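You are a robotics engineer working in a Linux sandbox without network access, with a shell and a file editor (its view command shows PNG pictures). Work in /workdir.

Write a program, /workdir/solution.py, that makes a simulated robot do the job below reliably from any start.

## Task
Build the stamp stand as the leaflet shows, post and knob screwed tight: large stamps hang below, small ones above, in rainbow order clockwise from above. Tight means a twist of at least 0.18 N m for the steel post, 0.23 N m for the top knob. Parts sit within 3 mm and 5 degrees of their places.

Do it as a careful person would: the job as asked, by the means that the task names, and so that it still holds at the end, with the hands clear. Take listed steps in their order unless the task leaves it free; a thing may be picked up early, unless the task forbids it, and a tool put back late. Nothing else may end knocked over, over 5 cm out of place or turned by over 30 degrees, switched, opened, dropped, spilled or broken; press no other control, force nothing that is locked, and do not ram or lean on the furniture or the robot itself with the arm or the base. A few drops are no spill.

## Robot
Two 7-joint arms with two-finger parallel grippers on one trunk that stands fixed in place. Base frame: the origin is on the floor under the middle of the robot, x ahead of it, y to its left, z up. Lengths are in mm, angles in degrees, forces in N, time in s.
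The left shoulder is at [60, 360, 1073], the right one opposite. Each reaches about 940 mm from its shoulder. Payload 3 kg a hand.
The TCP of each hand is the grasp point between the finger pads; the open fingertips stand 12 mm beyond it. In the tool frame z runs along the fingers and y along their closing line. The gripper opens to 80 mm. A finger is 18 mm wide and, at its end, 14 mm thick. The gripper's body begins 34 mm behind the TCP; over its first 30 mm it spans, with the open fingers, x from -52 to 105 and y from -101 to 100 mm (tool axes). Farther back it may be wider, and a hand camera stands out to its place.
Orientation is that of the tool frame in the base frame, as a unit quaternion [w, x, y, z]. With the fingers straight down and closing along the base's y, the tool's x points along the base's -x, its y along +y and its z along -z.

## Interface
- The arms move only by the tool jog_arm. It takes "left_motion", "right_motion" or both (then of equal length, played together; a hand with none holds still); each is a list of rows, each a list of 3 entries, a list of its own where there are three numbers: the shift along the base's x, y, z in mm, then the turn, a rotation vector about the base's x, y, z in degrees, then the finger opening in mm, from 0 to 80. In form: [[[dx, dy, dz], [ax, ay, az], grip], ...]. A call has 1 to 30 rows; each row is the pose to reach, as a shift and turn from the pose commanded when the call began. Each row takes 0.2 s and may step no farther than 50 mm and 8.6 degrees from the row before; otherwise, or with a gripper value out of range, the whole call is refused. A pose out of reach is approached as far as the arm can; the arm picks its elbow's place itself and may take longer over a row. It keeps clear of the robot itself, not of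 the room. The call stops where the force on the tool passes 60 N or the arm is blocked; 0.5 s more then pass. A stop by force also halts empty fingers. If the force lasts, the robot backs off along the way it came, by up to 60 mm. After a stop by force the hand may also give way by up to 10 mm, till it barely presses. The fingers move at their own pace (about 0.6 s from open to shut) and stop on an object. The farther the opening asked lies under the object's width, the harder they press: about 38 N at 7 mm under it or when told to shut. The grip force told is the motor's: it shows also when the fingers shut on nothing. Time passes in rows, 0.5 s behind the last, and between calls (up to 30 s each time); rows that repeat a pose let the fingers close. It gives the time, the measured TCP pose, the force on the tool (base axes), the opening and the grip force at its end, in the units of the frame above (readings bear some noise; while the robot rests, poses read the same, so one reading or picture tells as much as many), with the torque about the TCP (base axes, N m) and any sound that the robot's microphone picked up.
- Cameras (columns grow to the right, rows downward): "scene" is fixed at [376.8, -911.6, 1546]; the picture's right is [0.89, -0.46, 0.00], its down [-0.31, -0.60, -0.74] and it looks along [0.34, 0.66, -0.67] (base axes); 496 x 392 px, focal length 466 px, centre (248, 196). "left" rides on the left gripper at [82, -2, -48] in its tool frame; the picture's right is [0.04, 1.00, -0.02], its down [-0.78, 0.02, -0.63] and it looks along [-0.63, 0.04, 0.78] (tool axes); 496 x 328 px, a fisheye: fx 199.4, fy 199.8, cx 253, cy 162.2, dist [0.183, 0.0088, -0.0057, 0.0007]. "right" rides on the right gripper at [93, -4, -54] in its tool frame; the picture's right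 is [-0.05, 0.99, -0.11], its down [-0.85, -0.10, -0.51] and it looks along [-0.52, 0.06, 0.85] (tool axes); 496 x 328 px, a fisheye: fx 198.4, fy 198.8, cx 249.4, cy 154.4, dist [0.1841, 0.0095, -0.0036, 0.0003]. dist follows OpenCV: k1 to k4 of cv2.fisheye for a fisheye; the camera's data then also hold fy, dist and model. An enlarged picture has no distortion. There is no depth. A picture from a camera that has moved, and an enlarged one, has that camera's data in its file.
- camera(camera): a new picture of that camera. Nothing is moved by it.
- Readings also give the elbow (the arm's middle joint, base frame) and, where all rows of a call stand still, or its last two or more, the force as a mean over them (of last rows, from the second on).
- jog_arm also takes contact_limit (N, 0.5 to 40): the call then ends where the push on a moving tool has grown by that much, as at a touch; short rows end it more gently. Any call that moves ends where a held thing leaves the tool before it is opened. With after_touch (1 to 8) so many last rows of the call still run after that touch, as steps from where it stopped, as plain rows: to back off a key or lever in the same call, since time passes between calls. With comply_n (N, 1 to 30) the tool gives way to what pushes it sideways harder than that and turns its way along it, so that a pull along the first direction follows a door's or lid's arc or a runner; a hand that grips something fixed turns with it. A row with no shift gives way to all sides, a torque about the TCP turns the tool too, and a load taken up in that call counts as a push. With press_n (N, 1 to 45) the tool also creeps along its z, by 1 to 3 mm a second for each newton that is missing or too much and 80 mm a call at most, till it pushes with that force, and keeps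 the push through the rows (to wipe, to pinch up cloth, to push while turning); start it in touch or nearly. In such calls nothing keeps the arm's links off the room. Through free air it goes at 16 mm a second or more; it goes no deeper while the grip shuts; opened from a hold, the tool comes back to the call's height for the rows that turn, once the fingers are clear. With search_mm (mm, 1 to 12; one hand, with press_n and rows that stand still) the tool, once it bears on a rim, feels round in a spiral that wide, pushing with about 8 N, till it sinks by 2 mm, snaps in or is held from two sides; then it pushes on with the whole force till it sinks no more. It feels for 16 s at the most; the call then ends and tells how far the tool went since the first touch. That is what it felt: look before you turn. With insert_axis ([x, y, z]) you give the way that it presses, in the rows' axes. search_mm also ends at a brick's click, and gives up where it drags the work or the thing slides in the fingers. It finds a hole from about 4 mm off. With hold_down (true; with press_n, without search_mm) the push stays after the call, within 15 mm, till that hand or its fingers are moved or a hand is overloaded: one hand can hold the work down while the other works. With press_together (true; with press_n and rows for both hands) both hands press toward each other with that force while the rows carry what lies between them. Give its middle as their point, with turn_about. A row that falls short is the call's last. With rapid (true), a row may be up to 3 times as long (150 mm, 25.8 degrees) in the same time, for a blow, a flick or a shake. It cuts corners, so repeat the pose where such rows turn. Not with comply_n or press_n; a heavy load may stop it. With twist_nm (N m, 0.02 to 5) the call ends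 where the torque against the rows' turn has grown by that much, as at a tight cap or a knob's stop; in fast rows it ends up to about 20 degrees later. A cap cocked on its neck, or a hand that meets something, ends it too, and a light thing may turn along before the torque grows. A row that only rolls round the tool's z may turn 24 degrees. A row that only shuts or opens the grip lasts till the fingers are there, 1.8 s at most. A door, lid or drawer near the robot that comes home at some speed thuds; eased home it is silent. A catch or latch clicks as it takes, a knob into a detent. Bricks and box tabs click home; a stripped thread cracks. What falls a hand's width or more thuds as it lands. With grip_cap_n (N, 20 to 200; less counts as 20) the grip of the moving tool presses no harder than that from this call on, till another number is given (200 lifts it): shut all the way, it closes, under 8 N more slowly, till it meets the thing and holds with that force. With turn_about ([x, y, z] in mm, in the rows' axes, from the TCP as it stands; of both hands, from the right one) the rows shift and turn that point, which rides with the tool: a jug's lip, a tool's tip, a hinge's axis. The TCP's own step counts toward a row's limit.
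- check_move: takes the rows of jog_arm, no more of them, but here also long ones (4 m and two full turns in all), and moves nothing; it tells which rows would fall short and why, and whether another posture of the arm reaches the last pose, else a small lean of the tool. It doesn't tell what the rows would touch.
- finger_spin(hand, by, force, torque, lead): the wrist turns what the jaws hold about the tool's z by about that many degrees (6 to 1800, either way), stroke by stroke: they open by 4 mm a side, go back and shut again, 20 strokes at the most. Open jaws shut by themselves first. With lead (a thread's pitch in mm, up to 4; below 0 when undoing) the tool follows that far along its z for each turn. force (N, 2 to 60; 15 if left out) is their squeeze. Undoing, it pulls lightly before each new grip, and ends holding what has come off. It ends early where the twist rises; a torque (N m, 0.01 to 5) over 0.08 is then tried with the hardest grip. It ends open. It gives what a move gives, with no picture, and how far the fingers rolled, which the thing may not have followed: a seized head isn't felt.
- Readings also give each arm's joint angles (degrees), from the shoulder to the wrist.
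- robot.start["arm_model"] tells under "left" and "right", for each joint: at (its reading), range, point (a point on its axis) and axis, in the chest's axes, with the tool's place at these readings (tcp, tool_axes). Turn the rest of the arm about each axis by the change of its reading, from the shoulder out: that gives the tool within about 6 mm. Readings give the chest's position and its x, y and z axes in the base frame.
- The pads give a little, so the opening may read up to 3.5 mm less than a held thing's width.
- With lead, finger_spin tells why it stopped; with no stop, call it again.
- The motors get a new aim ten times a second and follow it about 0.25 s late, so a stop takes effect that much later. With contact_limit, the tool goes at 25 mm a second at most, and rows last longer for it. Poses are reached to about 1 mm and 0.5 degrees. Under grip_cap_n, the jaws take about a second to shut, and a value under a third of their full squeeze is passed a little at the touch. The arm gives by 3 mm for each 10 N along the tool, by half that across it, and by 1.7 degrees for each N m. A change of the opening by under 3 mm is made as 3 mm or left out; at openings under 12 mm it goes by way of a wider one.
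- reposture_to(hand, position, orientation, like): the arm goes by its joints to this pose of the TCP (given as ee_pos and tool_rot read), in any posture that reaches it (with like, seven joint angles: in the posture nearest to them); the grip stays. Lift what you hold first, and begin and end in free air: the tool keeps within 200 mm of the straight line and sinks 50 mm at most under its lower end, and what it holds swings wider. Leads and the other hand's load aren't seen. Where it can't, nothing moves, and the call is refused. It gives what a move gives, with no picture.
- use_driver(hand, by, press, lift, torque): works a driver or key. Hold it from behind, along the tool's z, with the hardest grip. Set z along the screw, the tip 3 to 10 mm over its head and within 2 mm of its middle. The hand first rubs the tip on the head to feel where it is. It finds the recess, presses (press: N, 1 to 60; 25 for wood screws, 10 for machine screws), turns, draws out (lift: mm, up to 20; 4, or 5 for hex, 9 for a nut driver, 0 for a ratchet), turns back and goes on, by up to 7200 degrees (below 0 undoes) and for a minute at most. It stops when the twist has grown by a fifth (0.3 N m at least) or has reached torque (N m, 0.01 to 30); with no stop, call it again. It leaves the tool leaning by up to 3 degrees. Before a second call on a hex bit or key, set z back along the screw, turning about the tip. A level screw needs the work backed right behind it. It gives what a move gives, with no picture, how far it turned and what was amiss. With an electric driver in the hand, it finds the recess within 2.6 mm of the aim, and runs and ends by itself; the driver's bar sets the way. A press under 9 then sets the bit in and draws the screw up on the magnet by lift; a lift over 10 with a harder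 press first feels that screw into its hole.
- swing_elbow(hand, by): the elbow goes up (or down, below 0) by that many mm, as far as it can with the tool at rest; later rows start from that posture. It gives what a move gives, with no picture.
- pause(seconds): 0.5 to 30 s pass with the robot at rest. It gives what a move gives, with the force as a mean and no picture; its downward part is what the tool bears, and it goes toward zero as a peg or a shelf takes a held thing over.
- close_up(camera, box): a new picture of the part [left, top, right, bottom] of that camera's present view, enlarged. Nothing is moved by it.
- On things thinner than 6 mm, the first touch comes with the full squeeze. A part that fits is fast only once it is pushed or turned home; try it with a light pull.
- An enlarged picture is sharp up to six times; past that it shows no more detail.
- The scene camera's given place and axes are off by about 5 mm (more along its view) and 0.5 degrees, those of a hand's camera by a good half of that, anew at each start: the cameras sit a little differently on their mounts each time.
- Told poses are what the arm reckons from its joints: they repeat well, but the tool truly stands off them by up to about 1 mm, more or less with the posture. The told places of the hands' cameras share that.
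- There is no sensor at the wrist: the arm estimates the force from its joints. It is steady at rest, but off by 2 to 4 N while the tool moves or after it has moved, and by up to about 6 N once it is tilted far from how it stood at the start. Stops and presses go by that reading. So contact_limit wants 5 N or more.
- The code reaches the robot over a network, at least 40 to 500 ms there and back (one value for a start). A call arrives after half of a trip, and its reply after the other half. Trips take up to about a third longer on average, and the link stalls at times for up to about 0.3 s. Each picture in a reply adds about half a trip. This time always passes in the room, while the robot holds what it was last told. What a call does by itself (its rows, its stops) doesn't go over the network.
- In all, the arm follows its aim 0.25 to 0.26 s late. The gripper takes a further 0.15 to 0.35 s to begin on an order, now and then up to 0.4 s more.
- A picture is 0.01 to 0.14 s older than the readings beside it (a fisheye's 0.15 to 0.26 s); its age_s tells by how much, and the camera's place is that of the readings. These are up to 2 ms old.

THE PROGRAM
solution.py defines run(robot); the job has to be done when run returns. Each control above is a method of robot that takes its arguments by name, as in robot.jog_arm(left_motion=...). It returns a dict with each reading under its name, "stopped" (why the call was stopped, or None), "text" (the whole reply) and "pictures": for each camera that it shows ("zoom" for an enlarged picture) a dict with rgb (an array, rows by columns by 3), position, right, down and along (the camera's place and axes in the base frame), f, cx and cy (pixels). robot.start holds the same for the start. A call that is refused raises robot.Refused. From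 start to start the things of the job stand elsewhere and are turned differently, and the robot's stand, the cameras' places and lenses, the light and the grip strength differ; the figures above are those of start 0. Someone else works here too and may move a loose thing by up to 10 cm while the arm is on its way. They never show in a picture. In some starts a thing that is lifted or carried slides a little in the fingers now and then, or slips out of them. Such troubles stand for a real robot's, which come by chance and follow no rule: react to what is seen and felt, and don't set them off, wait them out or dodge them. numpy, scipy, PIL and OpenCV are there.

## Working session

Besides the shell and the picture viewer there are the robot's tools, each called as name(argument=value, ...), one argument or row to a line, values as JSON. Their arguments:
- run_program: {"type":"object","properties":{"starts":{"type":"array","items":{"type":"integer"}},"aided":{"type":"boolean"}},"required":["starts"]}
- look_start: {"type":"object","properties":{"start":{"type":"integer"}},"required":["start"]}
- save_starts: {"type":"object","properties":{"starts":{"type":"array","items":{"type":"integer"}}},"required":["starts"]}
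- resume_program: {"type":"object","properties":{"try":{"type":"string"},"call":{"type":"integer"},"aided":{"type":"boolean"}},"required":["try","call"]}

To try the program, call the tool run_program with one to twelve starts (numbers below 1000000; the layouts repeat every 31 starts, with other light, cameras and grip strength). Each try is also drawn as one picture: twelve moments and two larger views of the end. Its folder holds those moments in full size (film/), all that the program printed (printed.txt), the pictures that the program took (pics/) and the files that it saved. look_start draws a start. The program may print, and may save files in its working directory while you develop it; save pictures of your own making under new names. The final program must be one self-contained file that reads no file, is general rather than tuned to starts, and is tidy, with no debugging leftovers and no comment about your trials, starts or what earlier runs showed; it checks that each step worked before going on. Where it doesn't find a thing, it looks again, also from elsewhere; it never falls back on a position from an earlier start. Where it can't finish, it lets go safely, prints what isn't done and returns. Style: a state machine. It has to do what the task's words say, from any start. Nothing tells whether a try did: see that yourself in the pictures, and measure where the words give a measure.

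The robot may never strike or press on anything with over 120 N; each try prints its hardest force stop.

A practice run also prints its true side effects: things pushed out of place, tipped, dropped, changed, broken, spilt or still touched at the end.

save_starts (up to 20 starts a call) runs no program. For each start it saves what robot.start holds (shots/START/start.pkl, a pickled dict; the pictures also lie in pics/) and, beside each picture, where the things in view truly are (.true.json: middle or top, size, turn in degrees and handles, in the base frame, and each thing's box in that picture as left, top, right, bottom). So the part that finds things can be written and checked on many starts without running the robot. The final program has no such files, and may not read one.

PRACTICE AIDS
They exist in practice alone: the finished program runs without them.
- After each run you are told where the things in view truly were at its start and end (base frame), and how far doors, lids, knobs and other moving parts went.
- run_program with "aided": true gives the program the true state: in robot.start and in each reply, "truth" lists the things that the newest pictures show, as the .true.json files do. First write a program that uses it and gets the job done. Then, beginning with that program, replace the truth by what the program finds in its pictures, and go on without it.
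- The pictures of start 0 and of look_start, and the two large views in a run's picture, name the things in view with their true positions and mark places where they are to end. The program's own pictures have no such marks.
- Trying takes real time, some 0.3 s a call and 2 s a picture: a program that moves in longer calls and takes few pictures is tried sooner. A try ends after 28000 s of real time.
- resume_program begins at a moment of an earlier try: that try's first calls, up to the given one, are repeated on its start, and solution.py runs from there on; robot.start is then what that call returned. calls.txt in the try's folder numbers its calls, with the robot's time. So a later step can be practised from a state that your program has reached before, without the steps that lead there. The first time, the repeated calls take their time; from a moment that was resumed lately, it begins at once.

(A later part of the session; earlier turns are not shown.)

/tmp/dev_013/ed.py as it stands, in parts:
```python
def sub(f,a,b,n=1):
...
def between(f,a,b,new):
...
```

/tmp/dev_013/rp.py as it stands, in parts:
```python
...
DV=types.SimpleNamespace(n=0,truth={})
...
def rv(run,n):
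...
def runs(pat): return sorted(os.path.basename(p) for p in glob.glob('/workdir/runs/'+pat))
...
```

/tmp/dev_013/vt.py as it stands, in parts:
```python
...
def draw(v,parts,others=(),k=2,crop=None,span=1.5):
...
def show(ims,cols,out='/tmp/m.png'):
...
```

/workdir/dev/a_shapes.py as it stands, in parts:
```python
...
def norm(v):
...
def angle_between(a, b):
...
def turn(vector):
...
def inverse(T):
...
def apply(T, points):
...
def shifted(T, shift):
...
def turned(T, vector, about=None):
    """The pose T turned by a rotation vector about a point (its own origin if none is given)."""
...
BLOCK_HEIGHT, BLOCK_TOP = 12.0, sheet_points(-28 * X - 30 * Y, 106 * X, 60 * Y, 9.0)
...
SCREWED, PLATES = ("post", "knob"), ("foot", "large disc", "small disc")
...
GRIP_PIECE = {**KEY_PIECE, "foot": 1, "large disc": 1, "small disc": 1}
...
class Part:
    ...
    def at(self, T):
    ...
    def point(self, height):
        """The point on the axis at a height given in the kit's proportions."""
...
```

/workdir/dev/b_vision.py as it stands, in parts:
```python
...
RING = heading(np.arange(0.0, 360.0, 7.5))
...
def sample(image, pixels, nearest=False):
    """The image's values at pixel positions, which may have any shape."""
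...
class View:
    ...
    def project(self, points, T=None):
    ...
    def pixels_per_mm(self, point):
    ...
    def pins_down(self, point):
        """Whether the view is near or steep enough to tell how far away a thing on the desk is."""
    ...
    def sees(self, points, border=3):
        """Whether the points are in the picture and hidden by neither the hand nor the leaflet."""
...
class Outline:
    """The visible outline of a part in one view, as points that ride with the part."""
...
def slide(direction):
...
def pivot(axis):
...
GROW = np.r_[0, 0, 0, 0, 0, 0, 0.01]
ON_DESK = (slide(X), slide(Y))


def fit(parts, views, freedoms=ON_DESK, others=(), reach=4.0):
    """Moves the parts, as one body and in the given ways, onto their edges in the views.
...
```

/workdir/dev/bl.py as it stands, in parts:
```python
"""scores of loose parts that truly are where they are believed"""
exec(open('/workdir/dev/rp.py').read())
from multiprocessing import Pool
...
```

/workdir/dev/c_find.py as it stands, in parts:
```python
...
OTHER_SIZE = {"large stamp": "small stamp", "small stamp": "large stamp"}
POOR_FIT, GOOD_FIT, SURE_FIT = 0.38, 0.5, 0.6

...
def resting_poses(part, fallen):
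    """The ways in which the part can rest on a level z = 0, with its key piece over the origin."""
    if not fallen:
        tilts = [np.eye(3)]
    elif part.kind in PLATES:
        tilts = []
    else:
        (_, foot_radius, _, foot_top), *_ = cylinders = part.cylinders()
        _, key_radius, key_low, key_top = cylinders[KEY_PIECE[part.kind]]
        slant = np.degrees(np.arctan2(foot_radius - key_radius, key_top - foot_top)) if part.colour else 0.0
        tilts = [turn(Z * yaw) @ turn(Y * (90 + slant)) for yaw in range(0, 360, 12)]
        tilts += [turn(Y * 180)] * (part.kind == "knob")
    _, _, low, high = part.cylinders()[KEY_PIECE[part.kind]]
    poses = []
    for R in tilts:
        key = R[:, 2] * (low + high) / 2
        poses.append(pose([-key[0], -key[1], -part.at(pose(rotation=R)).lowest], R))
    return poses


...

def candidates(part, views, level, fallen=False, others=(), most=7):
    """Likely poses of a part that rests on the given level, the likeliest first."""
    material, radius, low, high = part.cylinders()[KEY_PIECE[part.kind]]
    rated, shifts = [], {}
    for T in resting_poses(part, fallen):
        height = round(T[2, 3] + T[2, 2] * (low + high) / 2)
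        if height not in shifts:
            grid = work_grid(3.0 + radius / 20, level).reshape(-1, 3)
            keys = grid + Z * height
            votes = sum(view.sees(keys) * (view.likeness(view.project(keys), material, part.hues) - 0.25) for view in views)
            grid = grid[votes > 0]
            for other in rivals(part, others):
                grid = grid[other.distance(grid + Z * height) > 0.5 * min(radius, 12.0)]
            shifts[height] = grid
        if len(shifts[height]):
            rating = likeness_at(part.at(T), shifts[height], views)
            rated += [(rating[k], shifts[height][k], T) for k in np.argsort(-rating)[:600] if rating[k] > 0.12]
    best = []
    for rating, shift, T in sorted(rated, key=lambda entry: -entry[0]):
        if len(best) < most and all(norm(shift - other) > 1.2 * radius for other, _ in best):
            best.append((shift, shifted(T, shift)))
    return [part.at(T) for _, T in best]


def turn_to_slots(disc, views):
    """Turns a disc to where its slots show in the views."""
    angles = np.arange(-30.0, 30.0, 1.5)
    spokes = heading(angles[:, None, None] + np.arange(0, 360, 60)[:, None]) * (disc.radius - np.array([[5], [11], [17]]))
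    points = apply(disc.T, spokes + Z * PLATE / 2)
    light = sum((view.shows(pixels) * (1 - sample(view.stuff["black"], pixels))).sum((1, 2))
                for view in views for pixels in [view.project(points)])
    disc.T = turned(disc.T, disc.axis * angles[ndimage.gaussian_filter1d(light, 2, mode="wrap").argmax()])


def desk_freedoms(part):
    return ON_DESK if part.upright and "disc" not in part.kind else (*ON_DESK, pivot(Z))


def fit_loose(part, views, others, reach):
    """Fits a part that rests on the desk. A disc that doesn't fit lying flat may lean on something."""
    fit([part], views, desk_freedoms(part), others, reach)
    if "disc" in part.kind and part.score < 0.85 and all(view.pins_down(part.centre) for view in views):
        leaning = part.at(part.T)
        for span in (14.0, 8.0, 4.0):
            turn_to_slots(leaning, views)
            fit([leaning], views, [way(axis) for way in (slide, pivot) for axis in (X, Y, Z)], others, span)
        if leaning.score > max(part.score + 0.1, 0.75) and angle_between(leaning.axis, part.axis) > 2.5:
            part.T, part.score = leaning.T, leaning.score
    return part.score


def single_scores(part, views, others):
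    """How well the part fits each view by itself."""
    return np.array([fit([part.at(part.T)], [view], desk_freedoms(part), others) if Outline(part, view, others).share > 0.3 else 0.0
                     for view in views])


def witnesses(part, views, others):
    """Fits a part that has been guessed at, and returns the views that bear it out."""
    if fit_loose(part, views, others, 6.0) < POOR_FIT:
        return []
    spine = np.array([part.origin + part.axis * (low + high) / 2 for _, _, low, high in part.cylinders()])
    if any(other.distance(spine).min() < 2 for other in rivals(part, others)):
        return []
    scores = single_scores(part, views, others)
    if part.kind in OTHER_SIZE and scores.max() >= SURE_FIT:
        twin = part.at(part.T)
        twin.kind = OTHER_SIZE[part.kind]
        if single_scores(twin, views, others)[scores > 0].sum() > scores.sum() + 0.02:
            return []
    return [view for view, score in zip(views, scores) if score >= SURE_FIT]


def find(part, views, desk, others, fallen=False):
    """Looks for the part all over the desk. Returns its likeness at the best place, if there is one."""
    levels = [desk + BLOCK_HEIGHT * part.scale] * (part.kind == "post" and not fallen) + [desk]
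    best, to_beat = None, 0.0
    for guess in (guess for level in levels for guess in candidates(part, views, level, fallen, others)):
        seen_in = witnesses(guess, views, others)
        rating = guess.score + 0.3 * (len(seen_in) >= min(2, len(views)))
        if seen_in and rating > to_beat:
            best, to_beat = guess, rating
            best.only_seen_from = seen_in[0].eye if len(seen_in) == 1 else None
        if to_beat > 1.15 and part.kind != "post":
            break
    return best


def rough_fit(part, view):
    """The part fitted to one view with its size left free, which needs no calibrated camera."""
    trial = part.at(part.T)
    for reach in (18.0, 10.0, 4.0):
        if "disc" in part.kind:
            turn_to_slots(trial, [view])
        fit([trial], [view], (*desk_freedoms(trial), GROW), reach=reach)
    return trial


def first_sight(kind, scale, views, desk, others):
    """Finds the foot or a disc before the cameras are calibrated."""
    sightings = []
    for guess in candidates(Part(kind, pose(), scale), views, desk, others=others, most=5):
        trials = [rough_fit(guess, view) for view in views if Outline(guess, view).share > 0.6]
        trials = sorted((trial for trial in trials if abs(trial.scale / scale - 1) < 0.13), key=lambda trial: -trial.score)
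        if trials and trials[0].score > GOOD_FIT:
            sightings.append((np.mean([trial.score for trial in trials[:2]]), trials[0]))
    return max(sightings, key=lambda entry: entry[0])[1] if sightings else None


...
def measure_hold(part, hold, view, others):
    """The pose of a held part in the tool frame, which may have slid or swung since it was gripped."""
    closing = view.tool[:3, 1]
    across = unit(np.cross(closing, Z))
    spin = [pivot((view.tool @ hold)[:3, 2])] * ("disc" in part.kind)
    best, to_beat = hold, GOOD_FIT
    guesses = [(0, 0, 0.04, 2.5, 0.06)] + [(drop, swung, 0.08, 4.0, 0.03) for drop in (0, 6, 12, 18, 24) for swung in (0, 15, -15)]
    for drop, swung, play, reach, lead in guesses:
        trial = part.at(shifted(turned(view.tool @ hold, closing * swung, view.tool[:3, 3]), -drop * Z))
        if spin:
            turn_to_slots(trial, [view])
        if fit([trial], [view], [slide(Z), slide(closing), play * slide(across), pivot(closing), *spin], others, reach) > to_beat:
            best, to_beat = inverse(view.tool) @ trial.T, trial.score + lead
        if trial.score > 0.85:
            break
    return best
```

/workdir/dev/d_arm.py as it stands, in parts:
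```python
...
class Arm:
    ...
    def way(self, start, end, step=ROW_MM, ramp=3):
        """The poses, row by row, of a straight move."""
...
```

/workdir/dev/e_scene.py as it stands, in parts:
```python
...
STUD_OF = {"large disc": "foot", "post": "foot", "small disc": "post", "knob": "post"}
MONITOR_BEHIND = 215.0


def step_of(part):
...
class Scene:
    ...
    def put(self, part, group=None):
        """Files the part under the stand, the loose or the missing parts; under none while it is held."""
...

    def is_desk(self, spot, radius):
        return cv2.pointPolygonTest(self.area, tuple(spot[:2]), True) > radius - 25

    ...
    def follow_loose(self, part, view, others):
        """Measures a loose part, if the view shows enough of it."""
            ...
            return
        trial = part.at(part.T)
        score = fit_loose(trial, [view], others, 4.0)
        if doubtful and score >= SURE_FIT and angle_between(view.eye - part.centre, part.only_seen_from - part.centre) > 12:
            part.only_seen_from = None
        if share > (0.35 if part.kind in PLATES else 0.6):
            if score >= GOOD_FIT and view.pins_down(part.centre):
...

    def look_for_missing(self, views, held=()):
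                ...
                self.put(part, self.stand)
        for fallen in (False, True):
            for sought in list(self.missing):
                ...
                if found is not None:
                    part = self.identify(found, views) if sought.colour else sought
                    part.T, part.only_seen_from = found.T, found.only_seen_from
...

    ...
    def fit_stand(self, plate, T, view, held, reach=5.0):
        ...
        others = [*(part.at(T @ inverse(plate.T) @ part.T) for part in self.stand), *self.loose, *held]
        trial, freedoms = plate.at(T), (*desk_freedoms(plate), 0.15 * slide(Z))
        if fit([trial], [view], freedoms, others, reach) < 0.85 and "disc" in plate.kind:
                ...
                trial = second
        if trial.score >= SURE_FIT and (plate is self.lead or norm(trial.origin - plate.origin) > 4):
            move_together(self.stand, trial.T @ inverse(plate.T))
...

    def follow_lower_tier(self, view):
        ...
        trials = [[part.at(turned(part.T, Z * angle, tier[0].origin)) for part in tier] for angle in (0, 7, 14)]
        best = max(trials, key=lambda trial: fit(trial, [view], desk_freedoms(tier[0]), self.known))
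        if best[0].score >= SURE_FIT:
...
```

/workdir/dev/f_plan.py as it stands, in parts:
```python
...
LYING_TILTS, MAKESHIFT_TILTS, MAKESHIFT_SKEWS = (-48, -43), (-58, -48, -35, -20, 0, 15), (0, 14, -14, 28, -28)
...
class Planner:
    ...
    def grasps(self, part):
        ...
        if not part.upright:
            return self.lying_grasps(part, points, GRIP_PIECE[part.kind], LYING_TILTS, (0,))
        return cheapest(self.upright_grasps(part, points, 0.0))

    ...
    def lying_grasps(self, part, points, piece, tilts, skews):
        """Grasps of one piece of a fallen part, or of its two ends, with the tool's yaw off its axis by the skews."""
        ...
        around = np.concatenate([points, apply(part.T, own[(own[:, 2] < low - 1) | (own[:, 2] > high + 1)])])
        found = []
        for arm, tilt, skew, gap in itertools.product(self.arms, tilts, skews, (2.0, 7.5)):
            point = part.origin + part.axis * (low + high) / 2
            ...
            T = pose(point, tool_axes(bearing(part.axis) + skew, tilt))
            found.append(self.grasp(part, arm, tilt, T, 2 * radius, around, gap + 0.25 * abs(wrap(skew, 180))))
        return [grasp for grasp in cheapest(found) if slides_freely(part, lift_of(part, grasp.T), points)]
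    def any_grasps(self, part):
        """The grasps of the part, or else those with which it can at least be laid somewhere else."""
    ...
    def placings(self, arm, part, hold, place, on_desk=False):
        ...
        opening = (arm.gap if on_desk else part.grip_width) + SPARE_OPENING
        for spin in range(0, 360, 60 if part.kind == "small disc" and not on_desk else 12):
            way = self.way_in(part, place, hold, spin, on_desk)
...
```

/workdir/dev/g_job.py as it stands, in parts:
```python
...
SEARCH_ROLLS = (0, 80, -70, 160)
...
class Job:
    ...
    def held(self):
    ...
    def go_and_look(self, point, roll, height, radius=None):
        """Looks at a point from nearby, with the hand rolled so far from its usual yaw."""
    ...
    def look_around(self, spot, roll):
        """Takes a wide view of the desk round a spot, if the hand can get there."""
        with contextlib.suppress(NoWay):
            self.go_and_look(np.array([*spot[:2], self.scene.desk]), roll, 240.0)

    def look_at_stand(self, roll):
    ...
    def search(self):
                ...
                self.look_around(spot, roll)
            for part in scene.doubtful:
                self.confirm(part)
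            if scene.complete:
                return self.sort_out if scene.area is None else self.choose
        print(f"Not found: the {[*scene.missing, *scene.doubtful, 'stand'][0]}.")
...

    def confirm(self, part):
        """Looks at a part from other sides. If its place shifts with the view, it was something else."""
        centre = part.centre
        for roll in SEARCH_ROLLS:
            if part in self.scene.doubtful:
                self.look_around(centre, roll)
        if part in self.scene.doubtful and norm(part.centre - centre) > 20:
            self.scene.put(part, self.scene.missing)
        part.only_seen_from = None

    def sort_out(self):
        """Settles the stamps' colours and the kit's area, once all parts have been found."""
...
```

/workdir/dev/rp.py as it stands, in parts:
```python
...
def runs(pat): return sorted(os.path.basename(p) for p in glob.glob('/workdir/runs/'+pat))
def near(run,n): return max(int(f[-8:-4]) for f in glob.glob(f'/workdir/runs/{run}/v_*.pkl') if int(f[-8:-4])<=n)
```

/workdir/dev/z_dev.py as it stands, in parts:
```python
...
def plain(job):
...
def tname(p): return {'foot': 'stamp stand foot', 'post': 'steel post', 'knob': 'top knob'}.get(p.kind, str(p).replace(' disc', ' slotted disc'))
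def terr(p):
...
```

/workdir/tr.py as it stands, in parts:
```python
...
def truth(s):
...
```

```bash
cd /workdir/dev; cat > /tmp/p.py <<'E'
from ed import *
between('c_find.py','def desk_freedoms(part):','def fit_loose','''def desk_freedoms(part):
    """How a resting part may be fitted. A disc is so wide that the hand's small error in height shows on it."""
    if "disc" in part.kind:
        return (*ON_DESK, pivot(Z), HEIGHT_PLAY)
    return ON_DESK if part.upright else (*ON_DESK, pivot(Z))


''')
sub('b_vision.py',"ON_DESK = (slide(X), slide(Y))\n","ON_DESK, HEIGHT_PLAY = (slide(X), slide(Y)), 0.15 * slide(Z)\n")
sub('e_scene.py',"(*desk_freedoms(plate), 0.15 * slide(Z))",'''desk_freedoms(plate) + (HEIGHT_PLAY,) * (plate is self.foot)''')
sub('e_scene.py',"fit(trial, [view], desk_freedoms(tier[0]), self.known)","fit(trial, [view], (*ON_DESK, pivot(Z)), self.known)")
between('c_find.py',"        slant = np.degrees(np.arctan2(foot_radius","        tilts += [turn(Y * 180)]",'''        spans = [key_top - foot_top] if part.colour else [np.inf] + [key_low] * (part.kind == "knob")
        slants = np.degrees(np.arctan2(foot_radius - key_radius, spans))
        tilts = [turn(Z * yaw) @ turn(Y * (90 + slant)) for slant in slants for yaw in range(0, 360, 12)]
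''')
between('c_find.py','def find(part, views','def rough_fit','''def stands_on_wood(part, views):
    ring = part.origin + RING * (part.radius + 9)
    wood = np.concatenate([sample(view.stuff["wood"], view.project(ring))[view.sees(ring)] for view in views])
    return wood.sum() > 0.4 * len(wood)


def sightings(part, views, desk, others, thorough):
    """The places on the desk where the part seems to be, each with a rating. Only a thorough search finds fallen parts."""
    ways = [(desk + BLOCK_HEIGHT * part.scale, False)] * (part.kind == "post") + [(desk, False)] + [(desk, True)] * thorough
    for level, fallen in ways:
        for guess in candidates(part, views, level, fallen, others):
            seen_in = witnesses(guess, views, others)
            if seen_in and (thorough or len(seen_in) > 1 or guess.score > 0.8):
                guess.only_seen_from = seen_in[0].eye if len(seen_in) == 1 else None
                rating = guess.score + 0.3 * (len(seen_in) >= min(2, len(views)))
                yield rating + 0.15 * (level > desk and stands_on_wood(guess, views)), guess
                if rating > 1.15 and part.kind != "post":
                    return


''')
s=open('c_find.py').read()
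s=s.replace("    sightings = []\n","    found = []\n").replace("            sightings.append(","            found.append(").replace("max(sightings, key=lambda entry: entry[0])[1] if sightings else None","max(found, key=lambda entry: entry[0])[1] if found else None")
open('c_find.py','w').write(s)
between('e_scene.py',"        for fallen in (False, True):","                    part = self.identify",'''        for thorough in (False, True):
            for sought in list(self.missing):
                options = [(rating - self.beyond_kit(guess.centre) / 2000, guess)
                           for rating, guess in sightings(sought, views, self.desk, [*self.known, *held], thorough)
                           if self.beyond_kit(guess.centre) < (FARTHEST_STRAY if thorough else USUAL_STRAY)]
                if options:
                    found = max(options, key=lambda option: option[0])[1]
''')
sub('e_scene.py',"    def is_desk(self, spot, radius):",'''    def beyond_kit(self, point):
        """How far a point lies outside the area that the kit was found in."""
        return 0.0 if self.area is None else max(0.0, -cv2.pointPolygonTest(self.area, tuple(point[:2]), True))

    def is_desk(self, spot, radius):''')
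sub('e_scene.py',"MONITOR_BEHIND = 215.0\n","MONITOR_BEHIND = 215.0\nUSUAL_STRAY, FARTHEST_STRAY = 100.0, 280.0\n")
between('g_job.py','    def confirm(self, part):','    def sort_out','''    def confirm(self, part):
        """Looks at a part from other sides. If they don't show it, it counts only where it keeps its place among the kit."""
        scene, centre = self.scene, part.centre
        for roll in SEARCH_ROLLS:
            if part in scene.doubtful:
                self.look_around(centre, roll)
        if part in scene.doubtful and (norm(part.centre - centre) > 20 or scene.beyond_kit(centre) > USUAL_STRAY / 2):
            scene.put(part, scene.missing)
        part.only_seen_from = None

''')
sub('f_plan.py',"""            return self.lying_grasps(part, points, GRIP_PIECE[part.kind], LYING_TILTS, (0,))
""","""            slant = 90 - angle_between(part.axis, Z)
            tilts = [*LYING_TILTS, *np.arange(LYING_TILTS[-1] + 7, LYING_TILTS[-1] + slant + 1, 7)]
            return self.lying_grasps(part, points, GRIP_PIECE[part.kind], tilts, (0,))
""")
E
PYTHONPATH=. python3 /tmp/p.py; grep -n "[^_.]find(" *.py | grep -v "^t\|^e[0-9]\|^x"; cat bf.py; cat > /tmp/q.py <<'E'
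exec(open('/workdir/dev/rp.py').read())
np.set_printoptions(precision=2,suppress=True)
for run,ns,kind in (('024_start35',(533,535,539,543,547,551,555),'knob'),('024_start45',(353,356,360,364,368,372,376,380,404,410),'small disc'),('024_start37',(118,123,127,131,135,139,143,159),'post'),('024_start46',(103,105,109),'post')):
    for n in ns:
        job,v=rv(run,n); sc=job.scene; p=[p for p in sc.loose+sc.missing if p.kind==kind][0]; sc.put(p,sc.missing)
        S=list(sightings(p,[v],sc.desk,sc.known,True)); sc.look_for_missing([v])
        print(run,n,p in sc.loose,p.origin,p.axis,terr(p),[round(r,2) for r,g in S],[(g.arm.hand,round(g.tilt),round(g.cost)) for g in job.planner.any_grasps(p)[:4]] if kind=='knob' else '')
E
python3 /tmp/q.py
```

```text
exec(open('/workdir/dev/sv.py').read())
import time
R=survey_runs(); R=[r for r in R if len(sys.argv)<2 or r.split('start')[1] in sys.argv[1].split(',')]
for run in R:
    job,views=sv(run); sc=job.scene; truth=dict(DV.truth)
    sc.leaflet=refine_leaflet(pose([*sc.leaflet[:2,3],sc.desk],sc.leaflet[:3,:3]),views)
    new=Scene(sc.desk,sc.foot,[p for p in sc.loose if 'disc' in p.kind],sc.leaflet)
    for p in new.known:
        t=truth[tname(p)]; p.T=pose([*t['centre'][:2],sc.desk],turn(Z*(t['yaw']+30)))
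    t0=time.time(); new.check_plates(views); new.look_for_missing(views); print(new.stand_known,[str(p) for p in new.doubtful],end=" "); print('==',run,'%.0fs'%(time.time()-t0),'missing',[str(p) for p in new.missing])
    for p in new.loose:
        if 'disc' in p.kind: continue
        e=min([norm(p.centre-t['centre']) for n,t in truth.items() if (n.split()[0],n.split()[-1])==(tname(p).split()[0],tname(p).split()[-1])] or [-1])
        pv=[]
        for v in views:
            q=p.at(p.T); s=fit([q],[v],desk_freedoms(q),new.known,3.0); sh=Outline(p,v,new.known).share
            if sh>0.1: pv.append('(%.2f %.2f)'%(sh,s))
        good=sum(float(x[1:5])>.5 and float(x[6:10])>=.7 for x in pv)
        if e>5 or p.only_seen_from is not None or p.kind=="knob": print('  ','FALSE' if e>5 else '     ',p,'up' if p.upright else 'lying',p.origin.round(),'e %.0f joint %.2f'%(e,p.score),*pv)
024_start35 533 False [672.92  60.8  748.75] [0. 0. 1.]  [] [('left', 24, 2), ('left', -30, 3), ('right', 24, 5), ('left', 12, 8)]
024_start35 535 False [672.92  60.8  748.75] [0. 0. 1.]  [] [('left', 24, 2), ('left', -30, 3), ('right', 24, 5), ('left', 12, 8)]
024_start35 539 True [775.49  26.03 765.29] [-0.68  0.73  0.  ]  [np.float64(1.05), np.float64(0.83)] []
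024_start35 543 True [760.35  50.31 748.75] [0. 0. 1.]  [np.float64(0.9)] []
024_start35 547 True [777.2   52.05 758.58] [-0.74 -0.56  0.36]  [np.float64(0.93), np.float64(1.25)] []
024_start35 551 False [1052.85  169.23  748.75] [0. 0. 1.]  [np.float64(0.9), np.float64(1.01)] []
024_start35 555 True [760.9  -37.81 758.58] [ 0.1  -0.93  0.36]  [np.float64(0.9)] []
024_start45 353 False [ 695.37 -481.62  749.59] [0. 0. 1.] err [ 1.37 -1.62 -0.71] tilt 0 yaw -66.0 dyaw -0.2 [] 
024_start45 356 False [ 695.37 -481.62  749.59] [0. 0. 1.] err [ 1.37 -1.62 -0.71] tilt 0 yaw -66.0 dyaw -0.2 [] 
024_start45 360 False [ 695.37 -481.62  749.59] [0. 0. 1.] err [ 1.37 -1.62 -0.71] tilt 0 yaw -66.0 dyaw -0.2 [] 
024_start45 364 False [ 695.37 -481.62  749.59] [0. 0. 1.] err [ 1.37 -1.62 -0.71] tilt 0 yaw -66.0 dyaw -0.2 [] 
024_start45 368 False [ 695.37 -481.62  749.59] [0. 0. 1.] err [ 1.37 -1.62 -0.71] tilt 0 yaw -66.0 dyaw -0.2 [] 
024_start45 372 False [ 695.37 -481.62  749.59] [0. 0. 1.] err [ 1.37 -1.62 -0.71] tilt 0 yaw -66.0 dyaw -0.2 [] 
024_start45 376 True [ 695.36 -480.11  750.17] [0. 0. 1.] err [ 1.36 -0.11 -0.13] tilt 0 yaw -66.0 dyaw -15.1 [np.float64(0.9)] 
024_start45 380 True [ 694.82 -480.28  749.83] [0. 0. 1.] err [ 0.82 -0.28 -0.47] tilt 0 yaw -66.0 dyaw -16.4 [np.float64(0.95)] 
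024_start45 404 False [ 692.67 -481.8   749.59] [0. 0. 1.] err [-1.33 -1.8  -0.71] tilt 0 yaw -66.0 dyaw -14.2 [] 
024_start45 410 False [ 692.67 -481.8   749.59] [0. 0. 1.] err [-1.33 -1.8  -0.71] tilt 0 yaw -66.0 dyaw -14.2 [] 
024_start37 118 True [753.97 206.86 748.87] [0. 0. 1.] err [ 16.97  -1.14 -12.2 ] tilt 0 yaw 92.0 [np.float64(0.92)] 
024_start37 123 True [741.95 206.92 748.87] [0. 0. 1.] err [  5.95  -1.08 -12.2 ] tilt 0 yaw 92.0 [np.float64(0.91)] 
024_start37 127 True [737.56 207.82 760.85] [0. 0. 1.] err [ 1.56 -0.18 -0.22] tilt 0 yaw 92.0 [np.float64(1.38), np.float64(0.99)] 
024_start37 131 True [736.98 207.48 760.85] [0. 0. 1.] err [ 0.98 -0.52 -0.22] tilt 0 yaw 92.0 [np.float64(1.36), np.float64(1.04), np.float64(1.1)] 
024_start37 135 True [742.24 217.47 748.87] [0. 0. 1.] err [  6.24   9.47 -12.2 ] tilt 0 yaw 92.0 [np.float64(1.14), np.float64(0.94)] 
024_start37 139 True [860.42 281.44 748.87] [0. 0. 1.] err [124.42  73.44 -12.2 ] tilt 0 yaw 92.0 [np.float64(1.01), np.float64(1.06), np.float64(0.91)] 
024_start37 143 True [736.27 201.49 748.87] [0. 0. 1.] err [  0.27  -6.51 -12.2 ] tilt 0 yaw 92.0 [np.float64(1.11), np.float64(1.03), np.float64(0.92), np.float64(0.88), np.float64(0.88)] 
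024_start37 159 True [737.79 207.48 760.85] [0. 0. 1.] err [ 1.79 -0.52 -0.22] tilt 0 yaw 92.0 [np.float64(1.27)] 
024_start46 103 False [741.21 174.06 763.17] [0. 0. 1.] err [-5.79 -2.94  0.71] tilt 0 yaw 147.0 [] 
024_start46 105 False [741.21 174.06 763.17] [0. 0. 1.] err [-5.79 -2.94  0.71] tilt 0 yaw 147.0 [] 
024_start46 109 True [746.53 177.22 763.17] [0. 0. 1.] err [-0.47  0.22  0.71] tilt 0 yaw 147.0 [np.float64(1.32), np.float64(0.99), np.float64(0.73), np.float64(0.95)] 
```

```bash
cd /workdir/dev; cat > /tmp/q.py <<'E'
exec(open('/workdir/dev/rp.py').read())
np.set_printoptions(precision=2,suppress=True)
ims=[]
for run,n in (('024_start45',360),('024_start45',404),('024_start35',533),('024_start37',118),('024_start37',135),('024_start46',103)):
    job,v=rv(run,n); print(run,n,[a.white for a in job.arms],np.median(v.rgb.reshape(-1,3),0))
    ims.append(np.clip(v.rgb*1.2,0,255).astype('uint8')[::-1,::-1]); ims.append((np.dstack([v.stuff[k] for k in ('wood','steel','black')])*255).astype('uint8')[::-1,::-1])
show(ims,4)
E
python3 /tmp/q.py
```

```text
024_start45 360 [array([150.68, 154.52, 124.12], dtype=float32), array([151.6 , 148.44, 115.12], dtype=float32)] [143.24 142.83 142.48]
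024_start45 404 [array([150.68, 154.52, 124.12], dtype=float32), array([151.6 , 148.44, 115.12], dtype=float32)] [127.79 124.12 122.82]
024_start35 533 [array([127.4 , 124.18, 101.24], dtype=float32), array([171.64, 159.16, 123.  ], dtype=float32)] [120.81 119.6  120.14]
024_start37 118 [array([107.36, 112.76,  92.56], dtype=float32), array([130.08, 131.36, 106.52], dtype=float32)] [120.82 118.52 118.24]
024_start37 135 [array([107.36, 112.76,  92.56], dtype=float32), array([130.08, 131.36, 106.52], dtype=float32)] [130.65 131.4  132.53]
024_start46 103 [array([172.92, 177.04, 153.24], dtype=float32), array([181.04, 180.08, 151.24], dtype=float32)] [142.98 143.57 139.63]
```

View /tmp/m.png

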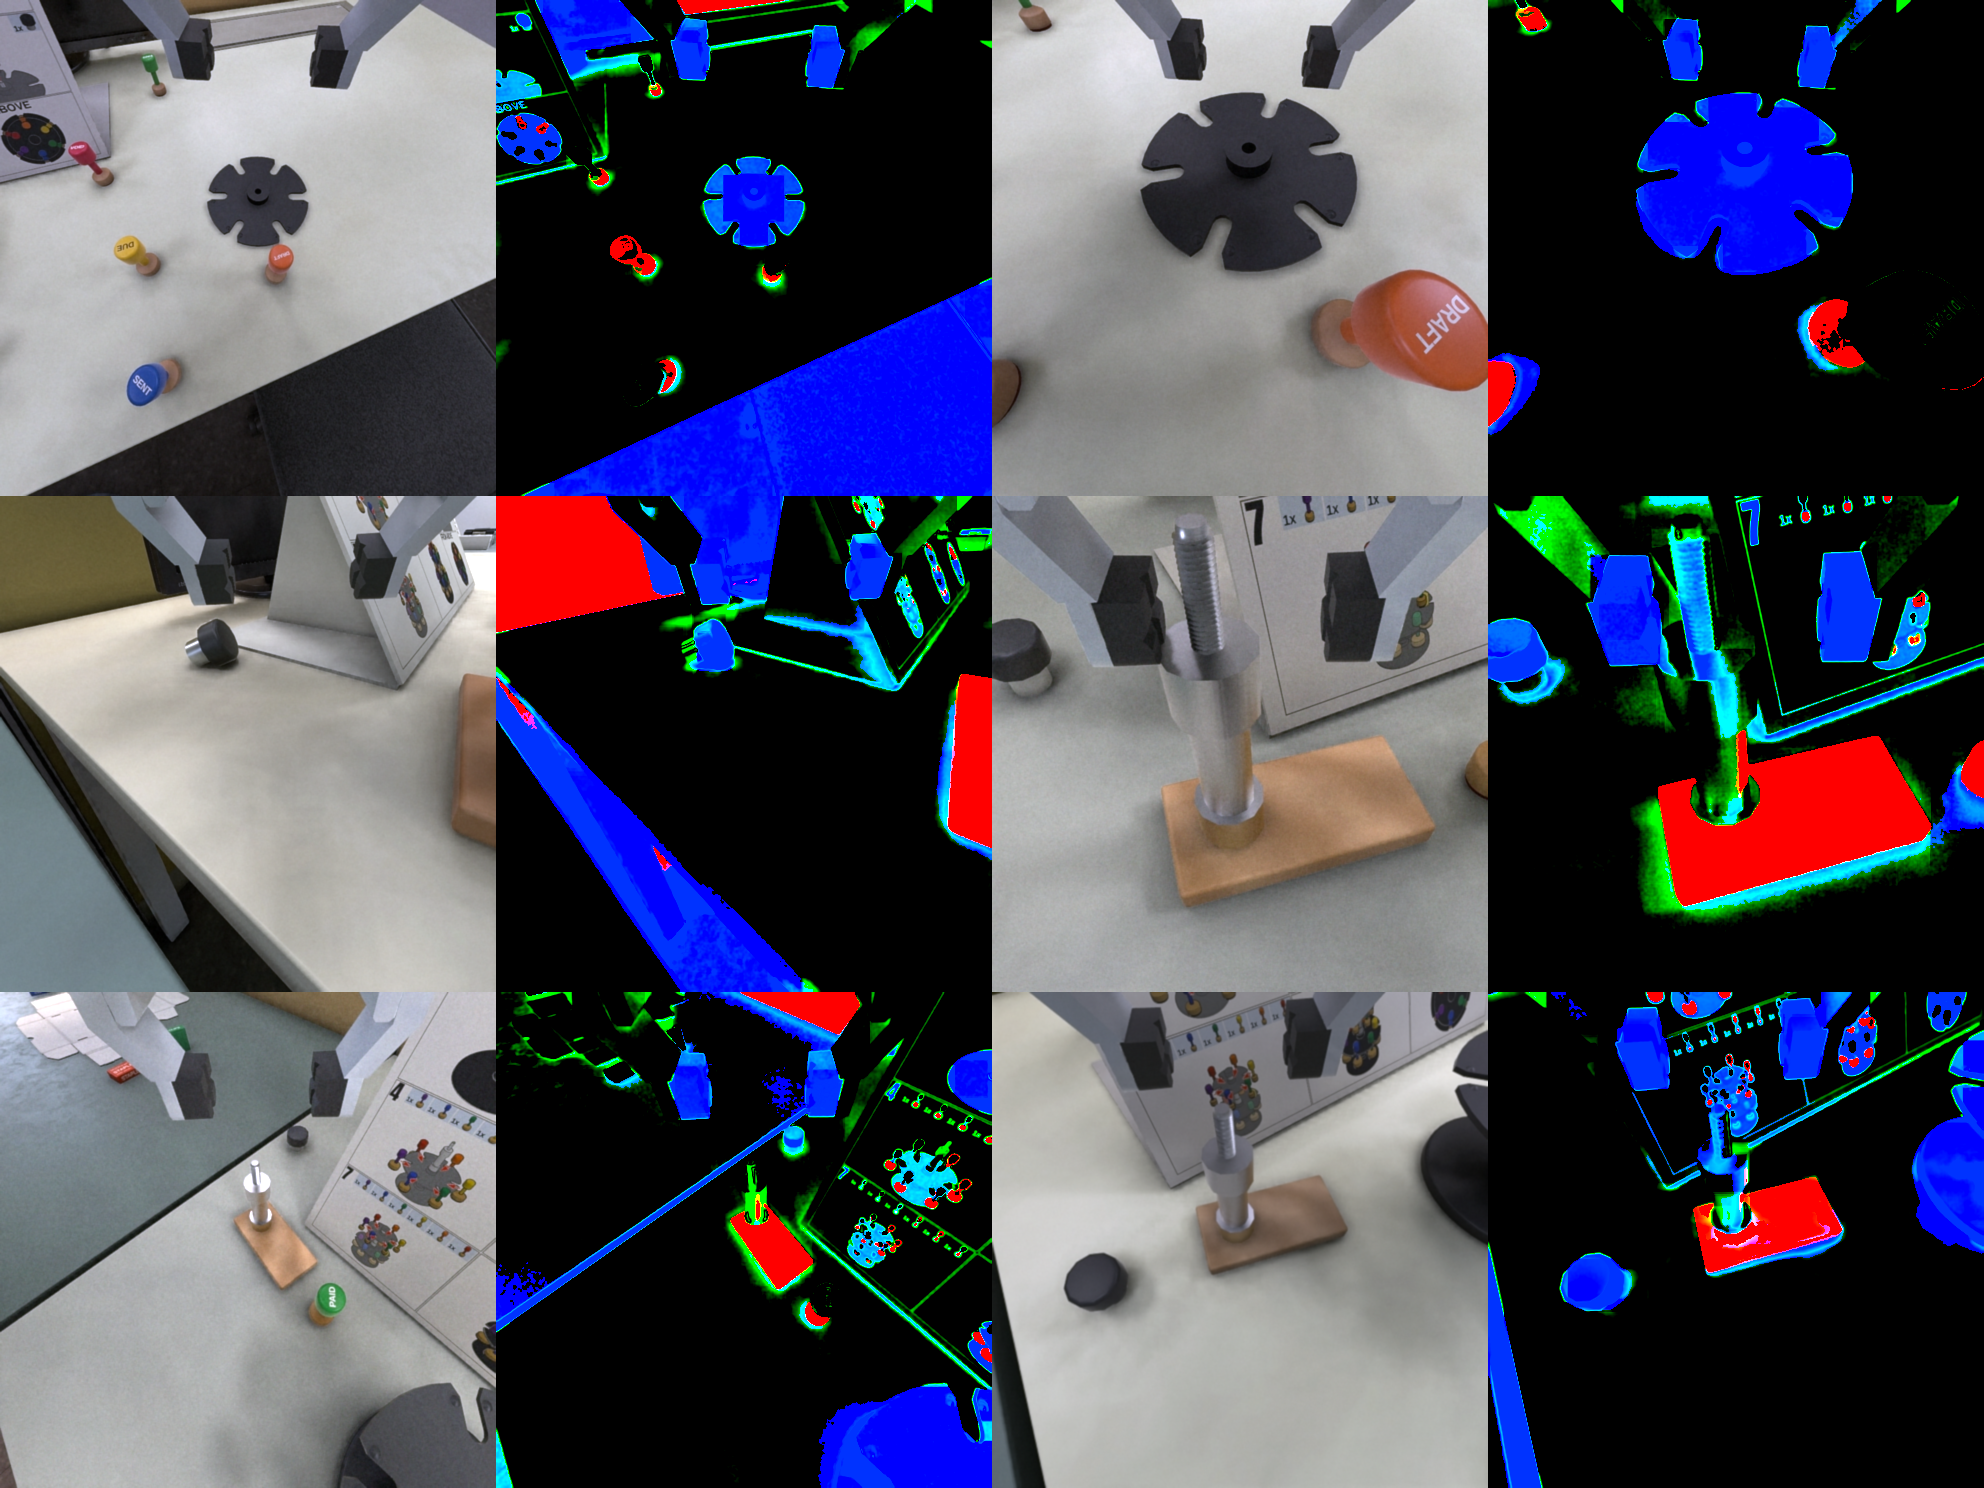

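```bash
cd /workdir/dev; cat > /tmp/p.py <<'E'
from ed import *
between('c_find.py','def fit_loose(','def single_scores','''def fit_resting(part, views, others, reach):
    """Fits a part that rests on a level. A disc that fits badly may have been turned."""
    if fit([part], views, desk_freedoms(part), others, reach) < CLEAR_FIT and "disc" in part.kind:
        second = part.at(part.T)
        turn_to_slots(second, views)
        if fit([second], views, desk_freedoms(part), others) > part.score + 0.03:
            part.T, part.score = second.T, second.score
    return part.score


def fit_loose(part, views, others, reach):
    """Fits a part that rests on the desk. A disc that doesn't fit lying flat may lean on something."""
    fit_resting(part, views, others, reach)
    if "disc" in part.kind and part.score < CLEAR_FIT and all(view.pins_down(part.centre) for view in views):
        leaning = part.at(part.T)
        for span in (14.0, 8.0, 4.0):
            turn_to_slots(leaning, views)
            fit([leaning], views, [way(axis) for way in (slide, pivot) for axis in (X, Y, Z)], others, span)
        if leaning.score > max(part.score + 0.1, 0.75) and angle_between(leaning.axis, part.axis) > 2.5:
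            part.T, part.score = leaning.T, leaning.score
    return part.score


''')
between('c_find.py','def desk_freedoms(part):','def fit_resting','''def desk_freedoms(part):
    """How a resting part may be fitted. A plate is so wide that the hand's small error in height shows on it."""
    may_turn = "disc" in part.kind or not part.upright
    return ON_DESK + (pivot(Z),) * may_turn + (0.15 * slide(Z),) * (part.kind in PLATES)


''')
sub('b_vision.py',"ON_DESK, HEIGHT_PLAY = (slide(X), slide(Y)), 0.15 * slide(Z)\n","ON_DESK = (slide(X), slide(Y))\n")
sub('c_find.py',"POOR_FIT, GOOD_FIT, SURE_FIT = 0.38, 0.5, 0.6","POOR_FIT, GOOD_FIT, SURE_FIT, CLEAR_FIT = 0.38, 0.5, 0.6, 0.85")
sub('c_find.py',"        if trial.score > 0.85:","        if trial.score > CLEAR_FIT:")
between('e_scene.py',"        trial, freedoms = plate.at(T)","        if trial.score >= SURE_FIT and (plate",'''        trial = plate.at(T)
        fit_resting(trial, [view], others, reach)
''')
between('c_find.py','    best = []\n    for rating, shift, T in sorted','def turn_to_slots','''    spots = []
    for _, shift, T in sorted(rated, key=lambda entry: -entry[0]):
        spot = next((spot for spot in spots if norm(shift - spot[0][0]) < 1.2 * radius), None)
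        if spot is None:
            spots += [[(shift, T)]] * (len(spots) < most)
        elif len(spot) < variants and all(norm(shift - s) > 0.45 * radius or T[:3, 2] @ U[:3, 2] < 0.94 for s, U in spot):
            spot.append((shift, T))
    return [part.at(shifted(T, shift)) for spot in spots for shift, T in spot]


''')
sub('c_find.py','''others=(), most=7):
    """Likely poses of a part that rests on the given level, the likeliest first."""''','''others=(), most=7, variants=1):
    """Likely poses of a part that rests on the given level: so many variants at each of the likeliest spots."""''')
between('c_find.py','    for level, fallen in ways:','def rough_fit','''    for level, fallen in ways:
        variants = {"knob": (1, 30), "post": (5, 8)}.get(part.kind, (1, 2))[fallen]
        for guess in candidates(part, views, level, fallen, others, variants=variants):
            seen_in = witnesses(guess, views, others)
            if seen_in and (thorough or len(seen_in) > 1 or guess.score > 0.8):
                guess.only_seen_from = seen_in[0].eye if len(seen_in) == 1 else None
                rating = guess.score + 0.3 * (len(seen_in) >= min(2, len(views)))
                rating += 0.15 * (part.kind == "post" and (level > desk) == stands_on_wood(guess, views))
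                yield rating, guess
                if rating > (1.3 if part.kind == "post" else 1.15):
                    return


''')
E
PYTHONPATH=. python3 /tmp/p.py; cat > br.py <<'E'
"""single-view re-finding benchmark: br.py RUNPAT kind maxviews"""
exec(open('/workdir/dev/rp.py').read())
from multiprocessing import Pool
import time
kind=sys.argv[2]
def one(run):
    out=[]; fs=sorted(glob.glob(f'/workdir/runs/{run}/v_*')); np.random.default_rng(0).shuffle(fs)
    for f in fs:
        n=int(f[-8:-4]); job,v=rv(run,n)
        if not job or job.scene.area is None: continue
        sc=job.scene; others=sc.known+job.held()
        for p in [p for p in sc.loose if kind in p.kind]:
            t=DV.truth.get(tname(p)); c=np.array(t['centre']) if t else p.centre
            if Outline(p,v,others).share<0.7 or v.pixels_per_mm(p.centre)<0.6 or len(out)>=int(sys.argv[3]): continue
            T=p.T; t0=time.time(); sc.missing=[]; sc.put(p,sc.missing); sc.look_for_missing([v],job.held())
            out.append((norm(p.centre-c) if p in sc.loose else -1,time.time()-t0,run[2:],n,str(p),'ppm %.1f'%v.pixels_per_mm(c),'up' if p.upright else 'lying')); p.T=T; sc.put(p,sc.loose)
    return out
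with Pool(2) as P: R=sum(P.map(one,runs(sys.argv[1])),[])
e=np.array([r[0] for r in R]); print(kind,len(e),'ok',((e>=0)&(e<6)).sum(),'none',(e<0).sum(),'wrong',(e>=6).sum(),'time %.1f max %.1f'%(np.mean([r[1] for r in R]),max(r[1] for r in R)))
for r in [r for r in R if not 0<=r[0]<6][:14]: print('   %.0f'%r[0],*r[2:])
E
export OMP_NUM_THREADS=1; python3 br.py '024*' post 8; python3 br.py '024*' disc 8; python3 br.py '024*' knob 8; python3 br.py '024*' stamp 12; cat > /tmp/q.py <<'E'
exec(open('/workdir/dev/rp.py').read())
import time
np.set_printoptions(precision=2,suppress=True)
for run,ns,kind in (('024_start35',(533,535,539,543,547,551,555),'knob'),):
    for n in ns:
        job,v=rv(run,n); sc=job.scene; p=[p for p in sc.loose+sc.missing if p.kind==kind][0]; sc.put(p,sc.missing); t=time.time()
        sc.look_for_missing([v]); t=time.time()-t; S=list(sightings(p,[v],sc.desk,[q for q in sc.known if q is not p],True))
        print(run,n,'%.0fs'%t,p in sc.loose,p.origin,p.axis,np.sort([r for r,g in S])[-4:],[(g.arm.hand,round(g.tilt),round(g.cost)) for g in job.planner.any_grasps(p)[:4]] if kind=='knob' else '')
E
python3 /tmp/q.py
```

```text
post 33 ok 30 none 2 wrong 1 time 0.6 max 2.7
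   -1 4_start39 131 post ppm 3.1 up
   -1 4_start42 126 post ppm 3.0 up
   330 4_start46 117 post ppm 1.1 lying
disc 73 ok 38 none 35 wrong 0 time 0.2 max 0.7
   -1 4_start32 83 large disc ppm 2.5 up
   -1 4_start32 315 small disc ppm 2.5 up
   -1 4_start33 130 large disc ppm 2.3 up
   -1 4_start33 127 large disc ppm 1.8 up
   -1 4_start35 509 small disc ppm 1.8 up
   -1 4_start35 512 small disc ppm 2.3 up
   -1 4_start35 112 large disc ppm 2.2 up
   -1 4_start36 122 large disc ppm 2.2 up
   -1 4_start36 424 small disc ppm 2.2 up
   -1 4_start37 95 large disc ppm 2.2 up
   -1 4_start37 435 small disc ppm 2.5 up
   -1 4_start37 92 large disc ppm 1.8 up
   -1 4_start39 105 large disc ppm 2.2 up
   -1 4_start39 102 large disc ppm 1.7 up
knob 90 ok 67 none 3 wrong 20 time 0.9 max 4.3
   9 4_start32 332 knob ppm 1.1 lying
   10 4_start32 114 knob ppm 1.2 lying
   413 4_start33 385 knob ppm 0.7 lying
   9 4_start33 429 knob ppm 0.7 lying
   91 4_start35 533 knob ppm 1.8 lying
   298 4_start36 217 knob ppm 1.6 lying
   112 4_start36 318 knob ppm 0.9 lying
   11 4_start36 111 knob ppm 2.6 lying
   565 4_start36 257 knob ppm 1.6 lying
   -1 4_start36 399 knob ppm 1.3 up
   421 4_start36 445 knob ppm 1.8 lying
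   23 4_start37 450 knob ppm 0.6 lying
   8 4_start39 385 knob ppm 1.7 lying
   73 4_start39 469 knob ppm 2.0 lying
stamp 144 ok 143 none 0 wrong 1 time 0.1 max 1.1
   7 4_start33 216 small red stamp ppm 1.5 up
024_start35 533 4s True [774.95  55.52 758.58] [-0.77 -0.53  0.36] [0.85 0.92 1.08] []
024_start35 535 4s True [760.99  43.53 779.19] [ 0.  0. -1.] [0.78 0.88 0.9  0.93] []
024_start35 539 4s True [764.34  22.6  758.58] [-0.26  0.89  0.36] [1.04 1.05 1.11 1.11] []
024_start35 543 2s True [775.81  57.47 765.29] [-0.67 -0.75  0.  ] [0.9  1.11 1.3 ] []
024_start35 547 2s True [777.2   52.05 758.58] [-0.74 -0.56  0.36] [0.93 1.25] []
024_start35 551 4s True [746.75  23.68 758.58] [0.53 0.77 0.36] [1.04 1.05 1.09 1.12] []
024_start35 555 2s True [776.07  54.3  758.58] [-0.68 -0.64  0.36] [0.95 1.   1.04 1.26] []
```

```bash
cd /workdir/dev; cat > /tmp/p.py <<'E'
from ed import *
sub('c_find.py',"    if fit_loose(part, views, others, 6.0) < POOR_FIT:","    if fit_loose(part, views, others, 14.0 if part.kind in PLATES else 6.0) < POOR_FIT:")
between('c_find.py','                rating = guess.score + 0.3 *','def rough_fit','''                on_its_level = part.kind != "post" or (level > desk) == stands_on_wood(guess, views)
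                rating = guess.score - 0.3 * (len(seen_in) < min(2, len(views))) - 0.15 * (not on_its_level)
                yield rating - 0.1 * fallen, guess
                if rating > CLEAR_FIT:
                    return


''')
sub('e_scene.py',"""        if doubtful and score >= SURE_FIT and angle_between(view.eye - part.centre, part.only_seen_from - part.centre) > 12:
            part.only_seen_from = None
""","""        if doubtful and score >= SURE_FIT and part.kind not in SCREWED:
            if angle_between(view.eye - part.centre, part.only_seen_from - part.centre) > 12:
                part.only_seen_from = None
""")
between('g_job.py','    def confirm(self, part):','    def sort_out','''    def confirm(self, part):
        """Looks at a part from other sides and seeks it in those views together.

        If no two of them show it, it counts only where it keeps its place among the kit.
        """
        scene, centre, views = self.scene, part.centre, []
        for roll in SEARCH_ROLLS:
            views += self.look_around(part.centre, roll)
            if len(views) > 2 and part in scene.doubtful + scene.missing:
                scene.put(part, scene.missing)
                scene.look_for_missing(views)
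            if part not in scene.doubtful:
                return
        if norm(part.centre - centre) > 20 or scene.beyond_kit(centre) > USUAL_STRAY / 2:
            scene.put(part, scene.missing)
        part.only_seen_from = None

''')
sub('g_job.py','''        """Takes a wide view of the desk round a spot, if the hand can get there."""
        with contextlib.suppress(NoWay):
            self.go_and_look(np.array([*spot[:2], self.scene.desk]), roll, 240.0)
''','''        """Takes a wide view of the desk round a spot. Returns it in a list, which is empty if the hand can't get there."""
        try:
            return [self.go_and_look(np.array([*spot[:2], self.scene.desk]), roll, 240.0)]
        except NoWay:
            return []
''')
sub('g_job.py',"""            for part in scene.doubtful:
                self.confirm(part)
""","""            for part in scene.doubtful:
                if part in scene.doubtful:
                    self.confirm(part)
""")
E
PYTHONPATH=. python3 /tmp/p.py; export OMP_NUM_THREADS=1; python3 br.py '024*' disc 8; python3 br.py '024*' knob 8; cat > /tmp/q.py <<'E'
__name__='x'; exec(open('/workdir/dev/rp.py').read())
import time
np.set_printoptions(precision=2,suppress=True)
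for run,ns,kind in (('024_start35',(535,539,551),'knob'),('024_start35',(539,543,547),'knob'),('024_start35',(533,535,539),'knob'),('024_start37',(123,135,139),'post'),('024_start37',(135,139,143),'post'),('024_start35',(543,547,555),'knob')):
        vs=[rv(run,n)[1] for n in ns]; job,v=rv(run,ns[0]); sc=job.scene; p=[p for p in sc.loose+sc.missing if p.kind==kind][0]; sc.put(p,sc.missing); t=time.time()
        sc.look_for_missing(vs); t=time.time()-t
        print(run,ns,'%.0fs'%t,p in sc.loose,p in sc.doubtful,p.origin,p.axis,terr(p),[(g.arm.hand,round(g.tilt),round(g.cost)) for g in job.planner.any_grasps(p)[:4]] if kind=='knob' else '')
print(apply(inverse(sc.leaflet),p.centre),norm(sc.leaflet[:3,0]),sc.leaflet[:3,:3].T@p.axis)
pickle.dump(plain(job),open('/tmp/fk_k35.pkl','wb'))
show([draw(v,[p],k=4,crop=400) for v in vs+[rv(run,533)[1]]],4)
E
python3 /tmp/q.py
```

```text
disc 73 ok 57 none 16 wrong 0 time 0.1 max 0.7
   -1 4_start32 315 small disc ppm 2.5 up
   -1 4_start33 130 large disc ppm 2.3 up
   -1 4_start35 112 large disc ppm 2.2 up
   -1 4_start36 122 large disc ppm 2.2 up
   -1 4_start36 424 small disc ppm 2.2 up
   -1 4_start37 95 large disc ppm 2.2 up
   -1 4_start39 105 large disc ppm 2.2 up
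   -1 4_start39 423 small disc ppm 0.9 up
   -1 4_start40 84 large disc ppm 2.4 up
   -1 4_start40 307 small disc ppm 2.2 up
   -1 4_start42 373 small disc ppm 2.3 up
   -1 4_start43 83 large disc ppm 2.0 up
   -1 4_start43 80 large disc ppm 1.6 up
   -1 4_start43 328 small disc ppm 2.3 up
knob 90 ok 67 none 3 wrong 20 time 1.0 max 4.9
   9 4_start32 332 knob ppm 1.1 lying
   10 4_start32 114 knob ppm 1.2 lying
   413 4_start33 385 knob ppm 0.7 lying
   9 4_start33 429 knob ppm 0.7 lying
   91 4_start35 533 knob ppm 1.8 lying
   298 4_start36 217 knob ppm 1.6 lying
   112 4_start36 318 knob ppm 0.9 lying
   11 4_start36 111 knob ppm 2.6 lying
   565 4_start36 257 knob ppm 1.6 lying
   -1 4_start36 399 knob ppm 1.3 up
   421 4_start36 445 knob ppm 1.8 lying
   23 4_start37 450 knob ppm 0.6 lying
   8 4_start39 385 knob ppm 1.7 lying
   73 4_start39 469 knob ppm 2.0 lying
024_start35 (535, 539, 551) 0s True False [754.89  40.47 748.75] [0. 0. 1.]  []
024_start35 (539, 543, 547) 3s True False [777.16  53.09 758.58] [-0.78 -0.52  0.36]  []
024_start35 (533, 535, 539) 9s True False [772.64  56.59 758.58] [-0.78 -0.5   0.36]  []
024_start37 (123, 135, 139) 0s True False [737.45 207.65 760.85] [0. 0. 1.] err [ 1.45 -0.35 -0.22] tilt 0 yaw 92.0 
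024_start37 (135, 139, 143) 0s True False [737.09 207.52 760.85] [0. 0. 1.] err [ 1.09 -0.48 -0.22] tilt 0 yaw 92.0 
024_start35 (543, 547, 555) 4s True False [777.48  52.55 758.58] [-0.76 -0.54  0.36]  []
[139.94 239.06  15.5 ] 0.9873274004996634 [-0.77 -0.51  0.35]
```

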